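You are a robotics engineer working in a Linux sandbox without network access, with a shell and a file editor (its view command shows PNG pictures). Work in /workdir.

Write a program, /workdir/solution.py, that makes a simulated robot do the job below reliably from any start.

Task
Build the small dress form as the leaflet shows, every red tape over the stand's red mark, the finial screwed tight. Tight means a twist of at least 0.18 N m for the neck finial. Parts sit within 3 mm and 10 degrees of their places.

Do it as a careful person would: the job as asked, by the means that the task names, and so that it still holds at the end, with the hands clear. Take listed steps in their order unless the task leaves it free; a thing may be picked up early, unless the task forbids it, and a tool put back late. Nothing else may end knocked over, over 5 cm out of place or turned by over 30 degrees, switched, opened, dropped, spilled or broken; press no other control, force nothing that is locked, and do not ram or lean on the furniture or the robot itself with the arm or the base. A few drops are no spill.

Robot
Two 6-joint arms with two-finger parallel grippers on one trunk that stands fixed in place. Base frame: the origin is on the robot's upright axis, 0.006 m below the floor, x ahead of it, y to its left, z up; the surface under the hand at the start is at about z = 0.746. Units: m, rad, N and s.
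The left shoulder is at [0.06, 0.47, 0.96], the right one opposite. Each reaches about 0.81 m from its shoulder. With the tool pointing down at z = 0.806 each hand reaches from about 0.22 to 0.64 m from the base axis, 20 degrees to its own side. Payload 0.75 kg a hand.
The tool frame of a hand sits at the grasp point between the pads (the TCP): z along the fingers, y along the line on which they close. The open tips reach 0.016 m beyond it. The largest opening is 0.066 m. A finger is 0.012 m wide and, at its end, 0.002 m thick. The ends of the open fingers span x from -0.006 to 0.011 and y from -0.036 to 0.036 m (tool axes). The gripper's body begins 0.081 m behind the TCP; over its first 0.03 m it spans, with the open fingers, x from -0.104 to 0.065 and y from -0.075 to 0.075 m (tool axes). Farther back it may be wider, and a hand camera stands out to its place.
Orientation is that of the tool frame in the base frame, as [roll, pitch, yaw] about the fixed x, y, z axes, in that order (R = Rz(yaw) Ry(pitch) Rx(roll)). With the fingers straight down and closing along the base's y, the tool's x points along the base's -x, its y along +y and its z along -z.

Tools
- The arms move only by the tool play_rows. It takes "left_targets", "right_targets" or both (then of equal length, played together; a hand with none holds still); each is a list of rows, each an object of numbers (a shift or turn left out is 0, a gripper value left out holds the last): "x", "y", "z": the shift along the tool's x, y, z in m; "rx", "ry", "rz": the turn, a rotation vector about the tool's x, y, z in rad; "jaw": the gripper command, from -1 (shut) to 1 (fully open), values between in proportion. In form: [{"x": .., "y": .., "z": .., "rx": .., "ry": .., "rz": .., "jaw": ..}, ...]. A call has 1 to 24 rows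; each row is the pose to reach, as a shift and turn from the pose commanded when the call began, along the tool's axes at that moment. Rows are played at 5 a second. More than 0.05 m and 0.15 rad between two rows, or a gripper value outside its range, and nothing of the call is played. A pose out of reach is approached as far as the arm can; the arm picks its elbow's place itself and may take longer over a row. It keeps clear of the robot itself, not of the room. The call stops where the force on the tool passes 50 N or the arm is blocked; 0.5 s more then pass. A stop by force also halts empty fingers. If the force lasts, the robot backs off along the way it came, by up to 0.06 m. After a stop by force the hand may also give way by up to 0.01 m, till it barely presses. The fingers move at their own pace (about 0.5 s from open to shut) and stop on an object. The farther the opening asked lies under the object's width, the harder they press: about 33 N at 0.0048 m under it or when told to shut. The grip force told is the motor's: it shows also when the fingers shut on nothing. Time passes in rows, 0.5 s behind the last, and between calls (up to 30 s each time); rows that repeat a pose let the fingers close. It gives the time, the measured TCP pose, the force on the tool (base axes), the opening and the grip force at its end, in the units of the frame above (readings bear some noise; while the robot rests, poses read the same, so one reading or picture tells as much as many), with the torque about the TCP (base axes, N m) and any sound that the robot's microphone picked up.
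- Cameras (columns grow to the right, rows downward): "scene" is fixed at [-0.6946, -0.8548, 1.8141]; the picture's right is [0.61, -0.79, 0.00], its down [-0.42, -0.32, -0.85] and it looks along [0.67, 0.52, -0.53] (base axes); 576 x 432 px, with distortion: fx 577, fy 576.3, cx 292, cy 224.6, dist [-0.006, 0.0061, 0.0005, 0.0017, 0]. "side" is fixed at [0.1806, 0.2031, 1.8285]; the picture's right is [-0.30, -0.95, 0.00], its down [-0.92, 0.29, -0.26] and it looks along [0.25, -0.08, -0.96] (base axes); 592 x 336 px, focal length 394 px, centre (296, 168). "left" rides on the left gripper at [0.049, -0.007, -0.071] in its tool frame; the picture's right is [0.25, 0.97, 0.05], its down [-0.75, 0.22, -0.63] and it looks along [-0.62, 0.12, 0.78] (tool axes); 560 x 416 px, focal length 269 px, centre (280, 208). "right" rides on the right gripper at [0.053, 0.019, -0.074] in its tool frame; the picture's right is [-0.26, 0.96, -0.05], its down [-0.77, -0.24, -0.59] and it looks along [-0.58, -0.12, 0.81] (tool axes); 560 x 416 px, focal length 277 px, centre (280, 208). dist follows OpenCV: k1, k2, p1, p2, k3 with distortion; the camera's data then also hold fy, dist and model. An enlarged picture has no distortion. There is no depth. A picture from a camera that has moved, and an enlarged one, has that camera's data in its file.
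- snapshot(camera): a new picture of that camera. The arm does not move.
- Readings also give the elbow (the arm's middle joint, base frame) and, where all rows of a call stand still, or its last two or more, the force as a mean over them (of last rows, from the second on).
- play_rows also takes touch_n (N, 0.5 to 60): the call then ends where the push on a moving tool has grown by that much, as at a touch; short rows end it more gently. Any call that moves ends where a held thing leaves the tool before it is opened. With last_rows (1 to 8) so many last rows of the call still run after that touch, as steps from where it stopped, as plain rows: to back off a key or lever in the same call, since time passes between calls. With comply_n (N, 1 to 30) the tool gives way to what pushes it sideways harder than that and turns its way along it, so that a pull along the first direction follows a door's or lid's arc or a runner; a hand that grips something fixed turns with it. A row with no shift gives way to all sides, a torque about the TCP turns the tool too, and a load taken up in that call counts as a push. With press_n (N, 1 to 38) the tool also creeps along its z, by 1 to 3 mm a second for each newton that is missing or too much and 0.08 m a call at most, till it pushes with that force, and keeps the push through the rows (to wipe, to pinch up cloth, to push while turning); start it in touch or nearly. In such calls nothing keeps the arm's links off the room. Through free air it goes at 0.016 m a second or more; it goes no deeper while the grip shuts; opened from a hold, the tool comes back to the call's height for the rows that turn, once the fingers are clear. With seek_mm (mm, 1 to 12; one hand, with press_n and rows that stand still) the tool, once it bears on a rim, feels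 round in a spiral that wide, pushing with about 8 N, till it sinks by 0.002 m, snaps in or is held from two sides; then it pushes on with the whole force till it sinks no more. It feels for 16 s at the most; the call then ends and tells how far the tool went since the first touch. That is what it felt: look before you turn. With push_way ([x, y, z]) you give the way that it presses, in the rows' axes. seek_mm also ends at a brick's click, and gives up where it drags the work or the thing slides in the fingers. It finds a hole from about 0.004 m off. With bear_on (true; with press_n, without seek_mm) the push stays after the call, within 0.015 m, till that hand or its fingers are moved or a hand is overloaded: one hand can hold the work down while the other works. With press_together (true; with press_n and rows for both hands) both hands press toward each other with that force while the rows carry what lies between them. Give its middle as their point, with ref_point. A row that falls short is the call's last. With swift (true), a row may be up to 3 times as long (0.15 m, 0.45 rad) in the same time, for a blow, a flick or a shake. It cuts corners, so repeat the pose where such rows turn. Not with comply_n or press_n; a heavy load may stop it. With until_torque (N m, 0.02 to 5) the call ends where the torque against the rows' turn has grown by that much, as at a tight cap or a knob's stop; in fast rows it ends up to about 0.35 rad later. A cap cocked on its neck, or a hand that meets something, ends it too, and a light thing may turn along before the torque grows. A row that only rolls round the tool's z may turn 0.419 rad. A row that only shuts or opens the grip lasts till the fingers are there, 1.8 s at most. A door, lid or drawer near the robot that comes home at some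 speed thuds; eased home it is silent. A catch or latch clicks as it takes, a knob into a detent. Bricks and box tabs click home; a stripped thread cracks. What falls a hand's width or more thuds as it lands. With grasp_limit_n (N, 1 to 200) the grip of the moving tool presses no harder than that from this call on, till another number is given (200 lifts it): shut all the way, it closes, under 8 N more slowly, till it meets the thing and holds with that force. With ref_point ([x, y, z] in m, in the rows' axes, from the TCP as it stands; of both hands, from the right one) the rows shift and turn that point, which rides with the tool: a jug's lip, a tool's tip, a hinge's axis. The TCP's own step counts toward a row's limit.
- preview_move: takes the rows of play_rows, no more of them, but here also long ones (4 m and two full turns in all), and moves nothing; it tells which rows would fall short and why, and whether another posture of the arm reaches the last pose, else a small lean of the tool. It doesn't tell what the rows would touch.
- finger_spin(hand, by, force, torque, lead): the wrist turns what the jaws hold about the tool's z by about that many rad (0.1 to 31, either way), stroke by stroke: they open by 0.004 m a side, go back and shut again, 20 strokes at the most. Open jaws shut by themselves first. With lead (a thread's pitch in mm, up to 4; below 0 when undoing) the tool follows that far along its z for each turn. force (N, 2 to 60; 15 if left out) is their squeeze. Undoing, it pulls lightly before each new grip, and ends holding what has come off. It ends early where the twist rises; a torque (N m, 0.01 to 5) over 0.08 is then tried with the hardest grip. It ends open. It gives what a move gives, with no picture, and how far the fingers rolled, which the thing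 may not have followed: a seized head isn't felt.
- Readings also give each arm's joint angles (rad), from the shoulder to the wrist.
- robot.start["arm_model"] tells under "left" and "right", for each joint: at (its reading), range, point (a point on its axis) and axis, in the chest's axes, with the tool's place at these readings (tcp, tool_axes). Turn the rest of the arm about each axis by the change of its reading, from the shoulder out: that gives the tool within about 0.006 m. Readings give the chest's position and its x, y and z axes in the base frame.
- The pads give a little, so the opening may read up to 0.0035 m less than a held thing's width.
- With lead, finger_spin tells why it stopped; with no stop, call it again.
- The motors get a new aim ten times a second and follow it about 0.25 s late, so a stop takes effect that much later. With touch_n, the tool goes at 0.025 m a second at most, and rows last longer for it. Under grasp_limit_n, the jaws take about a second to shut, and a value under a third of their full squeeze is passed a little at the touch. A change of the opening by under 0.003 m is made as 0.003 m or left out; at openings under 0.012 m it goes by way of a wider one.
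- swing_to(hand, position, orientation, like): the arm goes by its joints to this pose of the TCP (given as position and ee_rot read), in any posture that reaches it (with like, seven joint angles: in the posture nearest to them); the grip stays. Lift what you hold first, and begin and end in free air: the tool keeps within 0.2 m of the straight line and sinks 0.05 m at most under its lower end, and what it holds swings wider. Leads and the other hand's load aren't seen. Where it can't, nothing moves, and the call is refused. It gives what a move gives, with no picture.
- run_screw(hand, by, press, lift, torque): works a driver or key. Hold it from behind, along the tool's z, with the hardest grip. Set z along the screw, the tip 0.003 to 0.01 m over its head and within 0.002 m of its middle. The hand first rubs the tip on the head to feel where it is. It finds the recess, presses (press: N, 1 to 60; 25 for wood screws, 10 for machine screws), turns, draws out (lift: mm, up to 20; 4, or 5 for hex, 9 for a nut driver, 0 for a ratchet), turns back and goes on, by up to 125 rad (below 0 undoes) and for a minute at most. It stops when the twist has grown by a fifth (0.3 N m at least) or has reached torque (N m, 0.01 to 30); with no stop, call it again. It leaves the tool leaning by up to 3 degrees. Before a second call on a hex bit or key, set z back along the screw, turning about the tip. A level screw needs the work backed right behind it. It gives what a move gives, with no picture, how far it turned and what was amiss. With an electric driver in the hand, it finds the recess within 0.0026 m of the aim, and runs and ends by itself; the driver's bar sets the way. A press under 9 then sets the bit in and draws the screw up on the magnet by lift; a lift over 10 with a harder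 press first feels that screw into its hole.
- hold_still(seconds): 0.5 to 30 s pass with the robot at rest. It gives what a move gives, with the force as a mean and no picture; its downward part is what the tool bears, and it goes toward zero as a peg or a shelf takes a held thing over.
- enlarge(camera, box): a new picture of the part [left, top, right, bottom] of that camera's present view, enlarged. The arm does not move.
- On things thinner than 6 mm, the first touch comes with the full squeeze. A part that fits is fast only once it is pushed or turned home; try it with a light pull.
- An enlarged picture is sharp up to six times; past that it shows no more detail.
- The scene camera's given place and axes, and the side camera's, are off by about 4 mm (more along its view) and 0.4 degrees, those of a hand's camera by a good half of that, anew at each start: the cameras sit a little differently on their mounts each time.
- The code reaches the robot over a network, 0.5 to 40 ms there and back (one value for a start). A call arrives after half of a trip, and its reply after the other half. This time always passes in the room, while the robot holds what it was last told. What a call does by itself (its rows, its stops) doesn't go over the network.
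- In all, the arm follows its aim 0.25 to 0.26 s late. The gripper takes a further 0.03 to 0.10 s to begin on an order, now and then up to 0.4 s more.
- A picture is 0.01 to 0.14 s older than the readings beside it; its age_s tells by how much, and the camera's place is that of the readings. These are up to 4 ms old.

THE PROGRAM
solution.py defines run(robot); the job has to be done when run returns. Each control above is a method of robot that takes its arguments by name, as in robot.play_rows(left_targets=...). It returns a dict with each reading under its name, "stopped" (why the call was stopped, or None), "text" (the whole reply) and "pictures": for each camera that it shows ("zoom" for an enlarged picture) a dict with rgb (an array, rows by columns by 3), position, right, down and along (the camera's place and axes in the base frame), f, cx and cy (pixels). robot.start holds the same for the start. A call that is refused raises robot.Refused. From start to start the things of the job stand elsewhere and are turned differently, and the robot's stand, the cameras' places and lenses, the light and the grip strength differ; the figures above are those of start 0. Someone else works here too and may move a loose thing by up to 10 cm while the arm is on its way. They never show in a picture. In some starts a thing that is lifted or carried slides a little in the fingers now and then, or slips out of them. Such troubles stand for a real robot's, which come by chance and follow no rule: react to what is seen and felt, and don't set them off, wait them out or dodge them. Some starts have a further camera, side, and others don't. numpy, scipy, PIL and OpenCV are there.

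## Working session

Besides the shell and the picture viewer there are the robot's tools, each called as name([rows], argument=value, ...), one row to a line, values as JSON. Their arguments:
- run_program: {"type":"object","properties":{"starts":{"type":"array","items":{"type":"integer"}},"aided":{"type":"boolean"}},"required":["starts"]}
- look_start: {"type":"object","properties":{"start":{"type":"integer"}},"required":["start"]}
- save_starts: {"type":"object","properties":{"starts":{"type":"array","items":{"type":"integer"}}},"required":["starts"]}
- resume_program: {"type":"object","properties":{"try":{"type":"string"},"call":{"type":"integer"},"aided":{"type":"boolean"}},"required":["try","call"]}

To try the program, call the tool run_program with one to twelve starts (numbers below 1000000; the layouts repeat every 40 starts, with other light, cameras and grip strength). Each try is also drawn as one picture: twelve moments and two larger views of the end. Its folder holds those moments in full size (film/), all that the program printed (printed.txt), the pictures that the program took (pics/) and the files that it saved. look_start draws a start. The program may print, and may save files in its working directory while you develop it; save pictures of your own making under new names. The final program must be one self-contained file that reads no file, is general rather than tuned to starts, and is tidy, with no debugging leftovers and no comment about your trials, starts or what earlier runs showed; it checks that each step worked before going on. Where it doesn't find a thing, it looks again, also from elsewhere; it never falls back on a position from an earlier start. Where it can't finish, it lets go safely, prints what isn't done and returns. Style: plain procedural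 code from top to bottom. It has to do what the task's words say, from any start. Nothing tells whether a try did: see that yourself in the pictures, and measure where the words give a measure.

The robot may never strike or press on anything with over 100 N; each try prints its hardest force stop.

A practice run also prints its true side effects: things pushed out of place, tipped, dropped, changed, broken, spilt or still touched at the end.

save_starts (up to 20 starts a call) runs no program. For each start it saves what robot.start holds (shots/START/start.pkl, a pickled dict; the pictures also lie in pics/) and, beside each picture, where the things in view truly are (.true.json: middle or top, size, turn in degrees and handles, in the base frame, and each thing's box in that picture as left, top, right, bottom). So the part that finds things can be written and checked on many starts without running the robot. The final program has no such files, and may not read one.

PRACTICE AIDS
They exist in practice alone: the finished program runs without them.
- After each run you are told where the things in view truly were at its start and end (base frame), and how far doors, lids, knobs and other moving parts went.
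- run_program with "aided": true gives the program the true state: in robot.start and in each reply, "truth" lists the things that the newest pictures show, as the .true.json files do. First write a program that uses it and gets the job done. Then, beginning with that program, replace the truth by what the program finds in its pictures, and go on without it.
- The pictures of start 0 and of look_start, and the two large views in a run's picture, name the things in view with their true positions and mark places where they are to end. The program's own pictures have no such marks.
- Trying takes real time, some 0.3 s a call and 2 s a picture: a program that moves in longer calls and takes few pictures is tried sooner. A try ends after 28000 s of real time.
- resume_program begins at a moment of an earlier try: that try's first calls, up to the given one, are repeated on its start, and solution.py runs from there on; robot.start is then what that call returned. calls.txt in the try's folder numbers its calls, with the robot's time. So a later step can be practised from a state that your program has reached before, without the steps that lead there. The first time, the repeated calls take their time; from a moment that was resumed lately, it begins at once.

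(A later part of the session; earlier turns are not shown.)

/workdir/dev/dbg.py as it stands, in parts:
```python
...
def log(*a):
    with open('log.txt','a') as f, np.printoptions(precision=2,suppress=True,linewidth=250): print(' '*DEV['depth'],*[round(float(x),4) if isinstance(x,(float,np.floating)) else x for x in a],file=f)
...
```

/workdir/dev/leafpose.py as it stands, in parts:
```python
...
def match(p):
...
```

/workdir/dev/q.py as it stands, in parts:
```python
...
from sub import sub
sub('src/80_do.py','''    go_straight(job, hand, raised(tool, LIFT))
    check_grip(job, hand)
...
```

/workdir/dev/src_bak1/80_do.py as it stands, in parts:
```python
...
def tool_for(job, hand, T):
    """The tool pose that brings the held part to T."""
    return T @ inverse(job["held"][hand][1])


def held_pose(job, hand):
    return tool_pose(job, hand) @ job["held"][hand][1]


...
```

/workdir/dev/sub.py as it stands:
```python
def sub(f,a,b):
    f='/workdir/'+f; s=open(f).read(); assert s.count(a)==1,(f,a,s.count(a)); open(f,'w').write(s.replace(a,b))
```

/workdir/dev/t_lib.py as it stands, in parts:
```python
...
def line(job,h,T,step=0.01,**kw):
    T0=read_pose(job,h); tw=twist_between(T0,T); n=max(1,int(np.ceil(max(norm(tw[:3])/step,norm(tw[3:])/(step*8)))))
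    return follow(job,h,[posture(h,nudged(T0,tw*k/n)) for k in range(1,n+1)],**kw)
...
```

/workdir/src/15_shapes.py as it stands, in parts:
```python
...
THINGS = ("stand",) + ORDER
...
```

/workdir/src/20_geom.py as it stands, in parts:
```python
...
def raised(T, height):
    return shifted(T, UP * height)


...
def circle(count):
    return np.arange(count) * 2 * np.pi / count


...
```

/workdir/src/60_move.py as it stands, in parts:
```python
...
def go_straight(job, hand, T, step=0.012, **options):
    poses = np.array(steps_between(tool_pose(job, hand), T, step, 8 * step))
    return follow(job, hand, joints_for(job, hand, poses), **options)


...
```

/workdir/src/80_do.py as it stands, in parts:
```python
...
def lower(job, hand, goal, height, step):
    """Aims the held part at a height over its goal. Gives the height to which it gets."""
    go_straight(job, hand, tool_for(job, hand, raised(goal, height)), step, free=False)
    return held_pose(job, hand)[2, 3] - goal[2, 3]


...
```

```bash
cd /workdir && cat src/60_move.py src/88_job.py src/10_const.py; cat dev/mk.sh dev/sumr.sh
```

```text
# ---------------------------------------------------------------- moving

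def steps_between(A, B, shift, turn):
    twist = twist_between(A, B)
    count = int(max(norm(twist[:3]) / shift, norm(twist[3:]) / turn)) + 1
    return [nudged(A, twist * (k + 1) / count) for k in range(count)]


def lose(job, name, near):
    """Notes that a thing has to be searched for round a point, and breaks the present step off."""
    job["places"].pop(name, None)
    job["mounted"] = [other for other in job["mounted"] if other != name]
    job["lost"][name] = near
    raise Setback(f"the {name} is not where it should be")


def aim_for(job, hand, q):
    """The aim under which the soft joints come to rest at q."""
    T, elbow, wrist, _ = links(hand, q)
    reach = ((T[:3, 3] + elbow + wrist) / 3 - SHOULDER[hand])[:2] @ unit((wrist - SHOULDER[hand])[:2])
    lead = job["trim"][hand] + np.array([1, reach]) @ (SAG + FRICTION * job["way"][hand])
    return forward(hand, np.clip(q + lead, JOINT_LOW - [0, 0, 0.06, 0, 0.02, 0], JOINT_HIGH))


def play(job, hand, aims, jaws=None, **options):
    """Plays the aims as rows. False where the robot stopped short of them."""
    poses = [job["aim"][hand]]
    for aim in aims:
        poses += steps_between(poses[-1], aim, 0.048, 0.145)
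    jaw = {} if jaws is None else {"jaw": float(np.clip(2 * jaws / FULL_OPENING - 1, -1, 1))}
    for part in np.array_split(poses[1:], (len(poses) + 22) // 24):
        rows = [dict(zip(("x", "y", "z", "rx", "ry", "rz"), twist_between(np.eye(4), step).tolist()), **jaw)
                for step in inverse(job["aim"][hand]) @ part]
        reply = job["readings"] = job["robot"].play_rows(**{hand + "_targets": rows}, **options)
        job["aim"][hand] = read_pose(reply, hand) if reply["stopped"] else part[-1]
        short = not reply["stopped"] and any("out of reach" in key for key in reply)
        if short:
            job["aim"][hand], job["aim_is_exact"][hand] = aim_for(job, hand, joints(job, hand)), False
        if job["held"][hand] and opening(job, hand) < 0.011:
            (name, _), job["held"][hand] = job["held"][hand], None
            lose(job, name, tool_pose(job, hand)[:3, 3])
        if short or reply["stopped"]:
            return False
    return True


def follow(job, hand, path, free=True, **options):
    """Leads the joints along a path. In free air, what they miss at its end trims the next move."""
    aims, last = [], joints(job, hand)
    for q in path:
        job["way"][hand] = np.clip(job["way"][hand] + (q - last) / 0.0015, -1, 1)
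        aims.append(aim_for(job, hand, q))
        last = q
    if not play(job, hand, aims + aims[-1:], **options):
        return False
    if free:
        job["trim"][hand] = np.clip(0.9 * job["trim"][hand] + 0.6 * (last - joints(job, hand)), -0.03, 0.03)
    return True


def go_straight(job, hand, T, step=0.012, **options):
    poses = np.array(steps_between(tool_pose(job, hand), T, step, 8 * step))
    return follow(job, hand, joints_for(job, hand, poses), **options)


def settle(job, hand, T, tolerance):
    """Creeps up on a pose close by till the readings agree with it."""
    for _ in range(8):
        miss = twist_between(tool_pose(job, hand), T)
        if norm(miss * [1, 1, 0.6, 0.04, 0.04, 0.04]) < tolerance:
            return True
        if not follow(job, hand, [joints_for(job, hand, T)]):
            return False
    return norm(miss[:3]) < 3 * tolerance


def set_jaws(job, hand, width):
    play(job, hand, [job["aim"][hand]], jaws=width)


def joint_line(a, b, step):
    return np.linspace(a, b, int(norm((b - a) * LEVERS) / step) + 2)[1:]


def way_out(job, hand, q):
    """Joint angles that lead from q into ever freer air."""
    way = [q]
    for size in (0.02, 0.02, 0.03, 0.04, 0.05, 0.07):
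        tries = np.clip(way[-1] + unit(job["random"].normal(size=(60, 6))) * size / LEVERS, JOINT_LOW + 0.06, JOINT_HIGH - 0.06)
        way.append(tries[np.argmax(slack(job, hand, tries) + 0.1 * forward(hand, tries)[:, 2, 3])])
    return np.array(way[1:])


def find_way(job, hand, goal, margin):
    """Corners of a short way to the goal that keeps off everything, or None. Ways are checked only when they are the shortest."""
    ends = np.array([joints(job, hand), goal])
    tools = forward(hand, ends)
    stops = [backward(hand, raised(backed(tools, back), up)) for back in (0, 0.06, 0.14) for up in (0.03, 0.1, 0.2, 0.3)]
    spread = job["random"].normal(0, [0.5, 0.5, 0.4, 0.4, 0.4, 0.4], (100, 6)) - [0, 0.4, 0, 0, 0, 0]
    stops = np.concatenate(stops + [way_out(job, hand, q) for q in ends] + [[HOME], np.linspace(*ends, 100) + spread])
    stops = np.r_[ends, stops[(joint_room(stops) > 0) & (slack(job, hand, stops) > 0.01)]]
    cost = norm((stops[:, None] - stops) * LEVERS) + 0.02
    at_ends, checked = slack(job, hand, ends) - 0.004, set()
    while True:
        length, before = dijkstra(cost, indices=1, return_predecessors=True)
        if np.isinf(length[0]):
            return None
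        way = [0]
        while way[-1] != 1:
            way.append(before[way[-1]])
        for a, b in sorted(set(zip(way, way[1:])) - checked):
            line = joint_line(stops[a], stops[b], 0.01)
            needed = np.minimum(margin, (at_ends + 6 * margin * norm((line[:, None] - ends) * LEVERS)).min(1))
            if (slack(job, hand, line) < needed).any():
                cost[a, b] = cost[b, a] = np.inf
                break
            checked.add((a, b))
        else:
            return stops[way]


def go(job, hand, goal):
    """Takes the arm to these joint angles, round whatever is in the way."""
    for margin in (0.025, 0.02, 0.015):
        way = find_way(job, hand, goal, margin)
        if way is not None:
            path = np.concatenate([joint_line(a, b, 0.024) for a, b in zip(way, way[1:])])
            return follow(job, hand, path) or norm((joints(job, hand) - goal) * LEVERS) < 0.03
    return False


def park(job, hand):
    """Folds the arm at its own side, with its camera on the table. The closing swing makes its aim known exactly."""
    if not go(job, hand, HOME) and not go(job, hand, HOME):
        raise Setback(f"the {hand} arm cannot fold away")
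    aim = job["aim"][hand]
    job["readings"] = job["robot"].swing_to(hand=hand, position=aim[:3, 3].tolist(), like=np.insert(HOME, 2, 0).tolist(),
                                            orientation=Rotation.from_matrix(aim[:3, :3]).as_euler("xyz").tolist())
    if not job["aim_is_exact"][hand]:
        job["trim"][hand], job["aim_is_exact"][hand] = np.zeros(6), True


def use(job, hand):
    """Gives the work space to this hand."""
    if norm((joints(job, OTHER[hand]) - HOME) * LEVERS) > 0.05:
        park(job, OTHER[hand])


def travel(job, hand, T):
    use(job, hand)
    if not go(job, hand, joints_for(job, hand, T)):
        raise Setback(f"the {hand} hand finds no free way")


def rise(job, hand):
    """Lifts the hand straight up above everything, leaning it outward where the arm needs that."""
    T = tool_pose(job, hand)
    outward = unit(np.cross(T[:3, 3] - SHOULDER[hand], UP))
    goals = np.array([nudged(T, np.r_[UP * (SURVEY_HEIGHT - 0.02 - T[2, 3]), outward * lean]) for lean in np.arange(0, 0.8, 0.05)])
    go_straight(job, hand, goals[np.argmax(joint_room(joints_for(job, hand, goals)) > 0)], 0.02, free=False, jaws=FULL_OPENING)


# ---------------------------------------------------------------- the job

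def new_job(robot):
    """All that is known of the robot and the work; the steps keep it up to date."""
    start = robot.start
    return dict(
        robot=robot, readings=start, random=np.random.default_rng(0), lens={hand: start["pictures"][hand] for hand in HANDS},
        mount={hand: inverse(read_pose(start, hand)) @ picture_pose(start["pictures"][hand]) for hand in HANDS},
        aim={hand: read_pose(start, hand) for hand in HANDS}, trim=dict.fromkeys(HANDS, np.zeros(6)),
        aim_is_exact=dict.fromkeys(HANDS, False), way=dict.fromkeys(HANDS, np.zeros(6)), held=dict.fromkeys(HANDS),
        model=PRIOR.copy(), calibrated=False, sightings=[], views=[], viewpoints=[], tint={},
        room=np.ones(MAP_CELLS) * (CELL * np.arange(MAP_CELLS[2]) - TALLEST_THING), table=np.zeros(MAP_CELLS[:2]),
        kept_free=[], clearance=1.0, places={}, lost={}, toppled=set(), moves=dict.fromkeys(THINGS, 0), votes={}, measured=None, mounted=[], setbacks=0, slides=0)


def next_step(job):
    """Does the one step that the state of things calls for."""
    name = ORDER[len(job["mounted"])]
    hand = next((hand for hand in HANDS if job["held"][hand]), None)
    unsure = [thing for thing in job["places"] if not way_round_known(job, thing)]
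    if job["lost"]:
        return find(job, next(iter(job["lost"])))
    if unsure:
        return make_sure_of(job, unsure[0])
    for other in set(job["places"]) - {"stand"}:
        if not can_take(dict(job, places={}), other, job["places"][other]):
            no_room(job, f"the {other} cannot be reached")
    must_slide = len(job["mounted"]) < 2 and job["slides"] < 6 and not stand_is_handy(job)
    if hand is None:
        job["slides"] += must_slide
        return slide_stand(job) if must_slide else pick_up(job, name)
    held, T = job["held"][hand]
    if must_slide or held != name or held in job["toppled"] or np.isinf(rod_effort(job, hand, name, inverse(T)[None]).min()):
        return set_down(job, hand)
    return screw_on(job, hand) if name == "finial" else thread_on(job, hand)


def build(job):
    """Goes on step by step till all parts are on, beginning anew from how things are after each setback."""
    for _ in range(150):
        count = len(job["mounted"])
        if count == len(ORDER):
            return
        try:
            for hand in HANDS:
                if not job["held"][hand] and opening(job, hand) < FULL_OPENING - 0.005:
                    set_jaws(job, hand, FULL_OPENING)
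                if not job["aim_is_exact"][hand]:
                    park(job, hand)
            next_step(job)
            if len(job["mounted"]) > count:
                job.update(setbacks=0, clearance=1.0)
        except Setback as setback:
            job["setbacks"], job["kept_free"] = job["setbacks"] + 1, []
            if job["setbacks"] > 14:
                raise
    raise RuntimeError("the work gets no further")


def clear_hands(job):
    """Sets down whatever is held, and folds both arms away."""
    for hand in sorted(HANDS, key=lambda hand: -norm(joints(job, hand) - HOME)):
        if job["held"][hand]:
            set_down(job, hand)
        park(job, hand)


def run(robot):
    job = new_job(robot)
    try:
        for hand in HANDS:
            rise(job, hand)
        clear_hands(job)
        survey(job)
        build(job)
        print("The dress form is built and its finial is tight.")
    except (Setback, RuntimeError, robot.Refused) as trouble:
        print(f"Not done: {trouble}. Still to be fitted: {', '.join(ORDER[len(job['mounted']):] or ORDER[-1:])}.")
    try:
        clear_hands(job)
    except (Setback, robot.Refused) as trouble:
        print(f"The hands are not clear: {trouble}.")

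UP = np.array([0.0, 0.0, 1.0])

# The arms: shoulder places, link lengths, and joint ranges that stop short of a stretched elbow and a straight wrist.
HANDS = ("left", "right")
OTHER = {"left": "right", "right": "left"}
SIDE = {"left": 1, "right": -1}
SHOULDER = {hand: np.array([0.06, 0.47 * SIDE[hand], 0.96]) for hand in HANDS}
UPPER_ARM, UPPER_ARM_SLANT = np.hypot(0.3, 0.05955), np.arctan2(0.05955, 0.3)
FOREARM, HAND_LENGTH = 0.3, 0.1997
JOINT_LOW = np.array([-3.05, -1.81, UPPER_ARM_SLANT + 0.2, -3.05, 0.08, -3.05])
JOINT_HIGH = np.array([3.05, 1.22, 3.1, 3.05, 2.195, 3.05])
HOME = np.array([-0.2, -0.6, 1.8, 0.2, 1.8, -1.8])
LEVERS = np.array([0.45, 0.45, 0.35, 0.22, 0.22, 0.18])
# A joint's aim has to lead it by SAG, and by FRICTION more in the way it is to move; the second rows count per m of reach.
SAG = np.array([[0, -0.002, -0.006, 0, 0, 0], [0, -0.059, 0, 0, 0, 0]])
FRICTION = np.array([[0.0015, 0.008, 0.0045, 0.0008, 0.0025, 0.0015], [0, 0.027, 0, 0, 0, 0]])
FULL_OPENING, PAD_MIDDLE = 0.066, 0.0025

# The gripper in its tool frame, in mm. A finger is given by sections (z, x from, x to, y from, y to) outward of its pad.
FINGER_SECTIONS = [(17, -4, 11, 0, 3), (-35, -19, 25, 1, 24), (-44, -22, 31, 2, 28), (-53, -20, 26, 2, 28), (-72, -14, 22, 3, 28)]
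FINGER = np.array([[(x, y, s[0]) for x in s[1:3] for y in s[3:]] for s in FINGER_SECTIONS]) / 1000

# Balls (x, y, z, radius) that cover a finger, and the rest of the hand.
FINGER_BALLS = np.array([(-2, 1, 14, 2), (9, 1, 14, 2), (-3, 5, 1, 6), (10, 5, 1, 6), (-5, 8, -14, 9), (12, 8, -14, 9), (-7, 12, -30, 12),
                         (13, 12, -30, 12), (-9, 15, -45, 14), (18, 15, -45, 14), (4, 17, -63, 17)]) / 1000
HAND_BALLS = np.array([(4, y, -90, 22) for y in (-61, -37, -12, 12, 37, 61)] + [(55, y, -79, 13) for y in (-15, 0, 15)]
                      + [(x, y, z, 20) for x, z in ((-93, -109), (-73, -118)) for y in (-10, 10)]
                      + [(35, 0, -85, 9), (-48, 0, -120, 14), (-8, 0, -117, 32), (0, 0, -158, 33), (0, 0, -200, 38)]) / 1000
LINK_RADIUS = 0.04
DECK_FRONT, DECK_TOP = 0.175, 0.835

# What is calibrated, in one vector: each arm's joint offsets, camera mount and foot, the table's height, the parts' scale.
OFFSETS = {"left": slice(0, 6), "right": slice(18, 24)}
MOUNT = {"left": slice(6, 12), "right": slice(24, 30)}
FOOT = {"left": slice(12, 18), "right": slice(30, 36)}
TABLE, SCALE = 36, 37
PRIOR = np.r_[np.zeros(36), 0.746, 1.0]
PRIOR_SPREAD = np.r_[np.tile(np.repeat([0.008, 0.045, 0.003, 0.005, 0.005, 0.004], 3), 2), 0.02, 0.06]

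# The map of the room: cells of this size, from this corner on.
CELL = 0.008
MAP_CORNER, MAP_CELLS = np.array([-0.1, -0.9]), (145, 225, 64)
TALLEST_THING = 0.29

# Where the left hand looks from at first (x, y, heading, dip); the right one mirrors it.
SURVEY = [(0.22, 0.40, 0, 95), (0.33, 0.30, 0, 75), (0.33, 0.36, -90, 85), (0.36, 0.17, -150, 100), (0.34, 0.10, -30, 80),
          (0.38, 0.15, 80, 100)]
SURVEY_HEIGHT = 1.10

# The straight way in to a grip, the lift after it, and the height over the rod's tip at which a part arrives.
APPROACH, LIFT, HOVER = 0.07, 0.05, 0.025
# What a new grip costs in planning, and how far the stand may creep while the parts are put on.
NEW_GRIP, DRIFT = 1.0, 0.014
# The shifts by which a part feels for the rod's tip, in turn.
PECKS = np.array([(radius * np.cos(a), radius * np.sin(a), 0) for radius, count in ((0, 1), (0.0022, 5), (0.0045, 9))
                  for a in np.arange(count) * 4 * np.pi / count])
# The hand's turn in one stroke on the finial, and the twist beyond that of free running at which it is left.
STROKE, TIGHT = 3.0, 0.21
#!/bin/bash
cd /workdir; if [ -z "$1" ]; then cat src/*.py > solution.py; else cat src/*.py dev/dbg.py dev/hooks.py dev/$1.py > solution.py; fi; python3 -c "import solution"; rm -rf __pycache__
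#!/bin/bash
# usage: sumr.sh RUNNUMBER
cd /workdir/runs; for d in $(ls -d $1_start* | sort -t t -k3 -n); do echo "== $d $(grep -c . $d/calls.txt) calls: $(grep -E 'SETBACK|Traceback' $d/log.txt | sed 's/ *SETBACK //; s/ is not where it should be/?/; s/ the / /' | tr '\n' ';' | cut -c1-400) | $(tail -1 $d/printed.txt | cut -c1-100)"; done
```

```bash
cd /workdir && cat dev/hooks.py | head -150; grep -nE "lower|SETBACK|AT TIP" runs/043_start51/log.txt | sed -n 30,130p
```

```text
trace('survey','find','make_sure_of','take','set_down','thread_on','screw_on','slide_stand','clear_space','clear_hands','hold_stand','hand_over')
DEV['ims']=[]; DEV['rec']={}
import copy
def rec(job,*a): DEV['rec'][DEV['n']+1]=copy.deepcopy((a,dict({k:job[k] for k in('model','places','mounted','held','lost')},readings={k:v for k,v in job['readings'].items() if k not in('pictures','truth')})))
_fit=fit_shape
def fit_shape(view,*a):
    f=_fit(view,*a)
    if f and (DEV.get('view') is not view or f['score']>DEV['fit']['score']): DEV['view'],DEV['fit']=view,f
    return f
def keep(text):
    if DEV.get('view') is None: return ()
    DEV['ims'].append(draw(DEV['view'],DEV['fit'],240,'%d %s'%(DEV['n'],text))); return round(DEV['fit']['score'],2),round(DEV['fit']['share'],2)
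_lf=look_for
def look_for(job,hand,name,T,*a):
    DEV['view']=None; rec(job,'look_for',hand,name,T,*a); v,f=_lf(job,hand,name,T,*a); log('look',DEV['n'],hand,name,bool(f),*keep('c'),*(('off',(twist_between(T,f['T'])*np.repeat([1000,57.3],3)).round(1),'err',err(job,name,pose(rot_z(yaw_of(f['T'])),f['T'][:3,3]),False)) if f else ('missing',is_missing(job,v,name,T)))); return v,f
_sih=see_in_hand
def see_in_hand(job,hand,name,T,*a):
    DEV['view']=None; rec(job,'see_in_hand',hand,name,T,*a); r=_sih(job,hand,name,T,*a); log('in hand',DEV['n'],name,*keep('h'),'opening',opening(job,hand),*(('NONE',) if r is None else ('moved',(twist_between(T,r)*np.repeat([1000,57.3],3)).round(1),'err',err(job,name,r,False)))); return r
_lower=lower
def lower(job,hand,goal,height,step):
    n=job['held'][hand][0]
    if step==0.0015:
        a,b=err(job,n,held_pose(job,hand)),err(job,'stand',job['places']['stand'])
        if len(a): log('AT TIP',n,hand,'true miss',(held_pose(job,hand)[:2,3]-job['places']['stand'][:2,3])*1000-a[:2]+b[:2],'yaw',round(a[3]-b[3],1)*(n not in ROUND))
    r=_lower(job,hand,goal,height,step); log('lower %.0f (tip%+.0f) lag %.1f'%(height*1000,(height-rod_above(job,n))*1000,(r-height)*1000),(held_pose(job,hand)[:2,3]-goal[:2,3])*1000,job['readings'][hand+'_ft_force']); return r
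_turn=turn_finial
def turn_finial(job,hand,finial,step,free):
    q=joints(job,hand)[5]; g=(tool_pose(job,hand)[:3,3]-finial[:3,3])*1000; r=_turn(job,hand,finial,step,free); t=tru(job,'finial')
    log('STROKE',DEV['n'],'%.2f'%abs(q-joints(job,hand)[5]),'above %.1f'%((finial[2,3]-seat(job,'finial')[2,3])*1000),'free',free,'felt',(r*100).round().astype(int)[-16:],opening(job,hand),'z %.1f'%g[2],*((t['centre'],t['yaw'],DEV['T'][LONG['stand']]['yaw']) if t else ())); return r
_cs=choose_slide
def choose_slide(job):
    r=_cs(job); log('SLIDE',r[0],job['places']['stand'][:2,3]*1000,np.degrees(yaw_of(job['places']['stand'])),'to',r[2][:2,3]*1000,np.degrees(yaw_of(r[2])),r[4]); return r
_ms=measure_stand
def measure_stand(job,hand):
    _ms(job,hand); log('STAND',job['places']['stand'][:2,3]*1000,np.degrees(yaw_of(job['places']['stand'])))
_hs=hold_stand
def hold_stand(job,hand,m):
    a=tru(job,'stand'); r=_hs(job,hand,m); f=job['readings'][hand+'_ft_force']; b=tru(job,'stand'); log('HOLD',r,f,(carry(tool_pose(job,hand),FINGER[0].mean(0))-np.r_[m[:2],job['model'][TABLE]])*1000,*((np.subtract(b['centre'],a['centre'])*1000,b['tilt']) if a else ())); return r
_ns=next_step
def next_step(job):
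    DEV['step']=DEV.get('step',0)+1; dump(job,'job%d.pkl'%(DEV['n'] if DEV['step']>1 else 0))
    try: return _ns(job)
    except Setback as e: log('SETBACK',DEV['n'],e); print('setback:',e); raise
def sheets():
    I=DEV['ims']; pickle.dump([cv2.imencode('.jpg',i)[1] for i in I],open('fits.pkl','wb')); pickle.dump(DEV['rec'],open('rec.pkl','wb'))
_nj=new_job
def new_job(robot):
    job=_nj(Spy(robot)); job['side']='side' in robot.start['pictures']; DEV['job']=job; return job
_note=note
def note(job,view,fit):
    _note(job,view,fit); n=fit['name']
    if n in job['toppled']: DEV['view'],DEV['fit']=view,fit; t=tru(job,n); log('TOPPLED',DEV['n'],n,*keep('t'),'tilt',np.degrees(np.arccos(fit['T'][2,2])),'up',fit['T'][2,:3],'mid',carry(fit['T'],UP*MESH[n]['height']/2)*1000,*((t['centre'],t['tilt']) if t else ()))
_cso=choose_stopover
def choose_stopover(job,hand,s):
    r=_cso(job,hand,s); log('STOPOVER',*(() if r is None else (r[:3,3]*1000,'slant',np.degrees(np.arccos(min(r[2,2],1)))))); return r
101:  lower 7 (tip-125) lag 2.9 [1.74 0.04] [2.1, -0.6, 2.1]
102:  lower -4 (tip-136) lag 3.9 [ 1.79 -0.58] [0.5, 2.9, 5.3]
123:  AT TIP bust right true miss [ 0.05 -1.09] yaw 0.2
124:  lower 85 (tip-8) lag 8.0 [ 1.49 -1.52] [0.4, 0.5, 0.9]
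125:  lower 98 (tip+5) lag 5.8 [-0.14 -1.19] [-4.5, -6.4, -2.2]
127:  AT TIP bust right true miss [ 2.07 -1.25] yaw 0.0
128:  lower 85 (tip-8) lag 9.2 [-0.38 -1.12] [-0.4, -0.5, 2.1]
129:  lower 98 (tip+5) lag 4.4 [-0.18 -0.83] [-5.4, -7.2, -2.8]
131:  AT TIP bust right true miss [-0.92  0.8 ] yaw 0.1
132:  lower 85 (tip-8) lag 2.7 [ 0.9  -1.25] [-0.4, -0.7, -0.7]
133:  lower 67 (tip-26) lag 6.8 [ 1.89 -1.35] [0.4, -0.8, 1.6]
134:  lower 48 (tip-45) lag 10.0 [ 1.45 -1.3 ] [0.9, -1.0, 2.1]
135: SETBACK 445 the bust sticks on the rod
143:  AT TIP bust right true miss [ 1.08 -2.12] yaw 0.0
144:  lower 85 (tip-8) lag 5.7 [-0.18 -0.87] [1.4, 3.5, 2.2]
145:  lower 98 (tip+5) lag -0.0 [-0.31 -2.6 ] [-4.6, -6.6, -2.1]
147:  AT TIP bust right true miss [ 3.14 -2.16] yaw 0.0
148:  lower 85 (tip-8) lag 9.3 [ 0.89 -1.47] [0.5, 0.7, 1.5]
149:  lower 98 (tip+5) lag 4.5 [-0.5  -1.72] [-4.8, -7.3, -2.7]
151:  AT TIP bust right true miss [-0.84 -0.07] yaw 0.1
152:  lower 85 (tip-8) lag 2.9 [-0.38 -1.77] [1.4, 1.7, 0.6]
153:  lower 67 (tip-26) lag 8.4 [ 0.72 -1.16] [0.4, 0.1, 1.6]
154:  lower 87 (tip-6) lag 2.9 [-0.21 -2.12] [-4.2, -4.8, -2.2]
156:  lower 67 (tip-26) lag 9.1 [ 0.75 -1.05] [2.3, 2.3, 3.1]
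157:  lower 87 (tip-6) lag -1.3 [-0.46 -2.28] [-4.0, -5.1, -2.2]
159:  lower 67 (tip-26) lag 8.4 [-0.39 -0.89] [1.5, 3.7, 2.7]
160:  lower 87 (tip-6) lag -0.2 [-1.76 -1.76] [-4.9, -5.8, -2.1]
162:  lower 67 (tip-26) lag 9.4 [ 1.7  -1.33] [2.0, 1.7, 1.9]
163:  lower 87 (tip-6) lag 3.7 [ 0.13 -1.62] [-4.3, -6.7, -2.9]
165:  lower 67 (tip-26) lag 13.8 [ 0.08 -0.32] [-1.4, 0.7, 2.6]
166:  lower 87 (tip-6) lag 5.2 [-1.21 -1.77] [-6.2, -8.0, -3.7]
168:  lower 67 (tip-26) lag 13.9 [ 1.45 -0.09] [0.3, 0.1, 10.8]
169:  lower 87 (tip-6) lag 0.8 [-0.51 -1.55] [-3.5, -5.6, -3.6]
171:  lower 67 (tip-26) lag 8.8 [ 1.1  -0.67] [1.2, 2.8, 2.3]
172:  lower 87 (tip-6) lag 0.8 [ 0.38 -1.56] [-3.9, -5.0, -2.5]
178: SETBACK 580 the rod's square is not found
190:  AT TIP bust right true miss [ 0.09 -1.14] yaw 0.0
191:  lower 85 (tip-8) lag 7.7 [-1.64 -1.38] [-0.2, 0.5, 2.9]
192:  lower 98 (tip+5) lag -1.9 [-1.58 -2.04] [-3.8, -5.1, -2.0]
194:  AT TIP bust right true miss [ 2.15 -1.29] yaw -0.8
195:  lower 85 (tip-8) lag 8.5 [ 0.42 -0.71] [0.6, 0.4, 0.9]
196:  lower 98 (tip+5) lag 1.0 [ 0.52 -0.84] [-3.8, -5.2, -1.4]
198:  AT TIP bust right true miss [-2.01  0.71] yaw 0.1
199:  lower 85 (tip-8) lag 5.1 [ 0.04 -0.48] [2.8, 3.1, 1.3]
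200:  lower 67 (tip-26) lag 14.1 [ 0.41 -1.84] [1.4, 1.5, 2.3]
201:  lower 87 (tip-6) lag 0.9 [-0.34 -2.55] [-2.7, -4.3, -1.3]
203:  lower 67 (tip-26) lag 14.8 [ 0.55 -0.73] [1.7, 0.1, 1.9]
204:  lower 87 (tip-6) lag 0.2 [-0.04 -1.01] [-2.8, -3.1, -2.4]
206:  lower 67 (tip-26) lag 13.1 [-0.18 -1.04] [0.1, 0.3, 1.9]
207:  lower 87 (tip-6) lag 0.3 [-0.27 -1.8 ] [-2.1, -3.8, -1.5]
209:  lower 67 (tip-26) lag 13.2 [ 1.92 -1.71] [1.5, 1.8, 2.2]
210:  lower 87 (tip-6) lag -1.5 [ 0.61 -2.89] [-3.0, -3.6, -2.0]
212:  lower 67 (tip-26) lag 15.2 [ 0.85 -0.56] [0.6, 1.4, 0.9]
213:  lower 87 (tip-6) lag 4.9 [-0.48 -1.46] [-3.6, -4.9, -1.1]
215:  lower 67 (tip-26) lag 14.0 [ 0.95 -1.87] [-0.9, -3.7, 2.8]
216:  lower 87 (tip-6) lag 0.2 [-0.18 -1.66] [-1.5, -3.9, -1.9]
218:  lower 67 (tip-26) lag 15.1 [ 1.39 -0.95] [2.2, 1.7, 3.3]
219:  lower 87 (tip-6) lag -0.2 [ 0.51 -1.66] [-2.1, -3.7, -2.4]
221: SETBACK 727 the rod's square is not found
229:  AT TIP bust right true miss [-0.91 -0.28] yaw 0.0
230:  lower 85 (tip-8) lag 6.6 [-0.84 -1.71] [1.8, -0.1, 1.9]
231:  lower 98 (tip+5) lag 2.7 [-1.12 -1.67] [-3.7, -5.1, -0.6]
233:  AT TIP bust right true miss [ 3.11 -1.14] yaw -0.1
234:  lower 85 (tip-8) lag 4.9 [-1.84 -1.84] [0.5, 2.8, 2.2]
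235:  lower 67 (tip-26) lag 26.9 [1.13 0.62] [1.7, -0.5, 13.5]
236:  lower 87 (tip-6) lag 1.6 [-4.63 -1.8 ] [-5.1, -3.2, -0.8]
238:  lower 67 (tip-26) lag 7.6 [-2.07 -0.53] [-0.8, 2.4, 2.3]
239:  lower 48 (tip-45) lag 8.1 [-1.97 -0.79] [-0.2, 2.5, 3.4]
240:  lower 8 (tip-85) lag 5.8 [-2.06  0.21] [-2.1, 0.5, 3.0]
241:  lower -4 (tip-97) lag 7.8 [-1.89 -0.37] [-1.9, 1.8, 2.9]
243:  lower -9 (tip-102) lag 9.2 [-2.11 -0.59] [-8.7, -6.8, 3.9]
256:  AT TIP shoulder left true miss [-1.54 -1.07] yaw 0.9
257:  lower 50 (tip-8) lag -1.1 [0.2  0.31] [1.1, -2.5, 1.7]
258:  lower 32 (tip-26) lag 1.3 [0.79 0.62] [1.8, -1.6, 2.2]
259:  lower 13 (tip-45) lag 2.7 [0.97 0.23] [0.4, -0.7, 3.4]
260:  lower -4 (tip-62) lag 4.2 [ 1.15 -0.03] [0.9, 1.4, 11.2]
273:  AT TIP neck right true miss [1.04 0.02] yaw -0.3
274:  lower 18 (tip-8) lag 2.3 [ 0.13 -0.52] [0.7, 0.5, 1.5]
275:  lower 0 (tip-26) lag 3.3 [-0.27  0.59] [0.5, -0.4, 2.3]
276:  lower -4 (tip-30) lag 4.3 [0.04 0.51] [-1.3, -2.0, 5.9]
298:  AT TIP finial left true miss [-0.08  0.02] yaw 0.0
299:  lower 0 (tip-8) lag 3.9 [-0.27  0.1 ] [7.1, -9.4, 4.7]
```

```bash
cd /workdir && cat > /tmp/st.py <<'E'
import re,glob,numpy as np
import cv2
pts=[]
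for f in sorted(glob.glob('runs/04[23]_start*/log.txt')):
    for l in open(f):
        m=re.match(r'\s*lower (-?\d+) \(tip([+-]\d+)\) lag (\S+) \[.*?\] \[(.*)\]',l)
        if m:
            h,t,lag=int(m[1]),int(m[2]),float(m[3]); fz=float(m[4].split(',')[2])
            k=0 if t==-8 else 1 if t==-26 else 3 if h<0 else 2 if t<-26 else 4
            pts.append((k,lag,fz,'start51' in f))
im=np.full((700,900,3),255,np.uint8)
col=[(0,0,255),(0,160,0),(255,0,0),(0,0,0),(200,200,0)]
X=lambda l:int(150+l*25); Y=lambda f:int(550-f*25)
for l in range(-4,30,2): cv2.line(im,(X(l),0),(X(l),700),(230,230,230)); cv2.putText(im,str(l),(X(l),690),0,0.4,(0,0,0))
for f in range(-4,22,2): cv2.line(im,(0,Y(f)),(900,Y(f)),(230,230,230)); cv2.putText(im,str(f),(2,Y(f)),0,0.4,(0,0,0))
for k,l,f,s in pts: cv2.circle(im,(X(l),Y(f)),4,col[k],1 if s else -1)
cv2.imwrite('/tmp/st.png',im)
E
python3 /tmp/st.py
```

```text
(no output)
```

View /tmp/st.png

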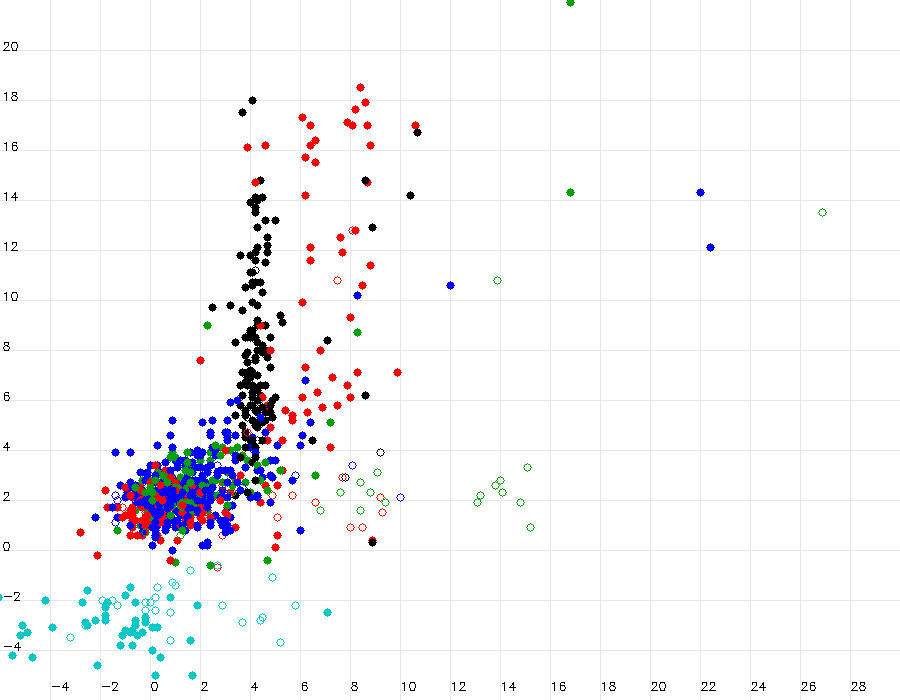

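```bash
cd /workdir && cat > /tmp/e.py <<'E'
import sys; sys.path.insert(0,'dev')
from sub import sub
sub('src/80_do.py','''    """Aims the held part at a height over its goal. Gives the height to which it gets."""
    go_straight(job, hand, tool_for(job, hand, raised(goal, height)), step, free=False)
    return held_pose(job, hand)[2, 3] - goal[2, 3]
''','''    """Aims the held part at a height over its goal, and lower while it lags without bearing on anything. Gives the height reached."""
    aim = height
    for _ in range(3):
        go_straight(job, hand, tool_for(job, hand, raised(goal, aim)), step, free=False)
        reached = held_pose(job, hand)[2, 3] - goal[2, 3]
        if reached < height + 0.0048 or job["readings"]["stopped"] or job["readings"][hand + "_ft_force"][2] > 4.5:
            break
        aim -= min(0.6 * (reached - height), 0.008)
    return reached
''')
sub('src/88_job.py','''        kept_free=[], clearance=1.0, places={}, lost={}, toppled=set(), moves=dict.fromkeys(THINGS, 0), votes={}, measured=None, mounted=[], setbacks=0, slides=0)''',
'''        kept_free=[], clearance=1.0, places={}, lost={}, toppled=set(), moves=dict.fromkeys(THINGS, 0), votes={},
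        measured=None, mounted=[], setbacks=0, slides=0)''')
E
python3 /tmp/e.py; dev/mk.sh t10; cp -r src dev/src_bak6
```

```text
(no output)
```

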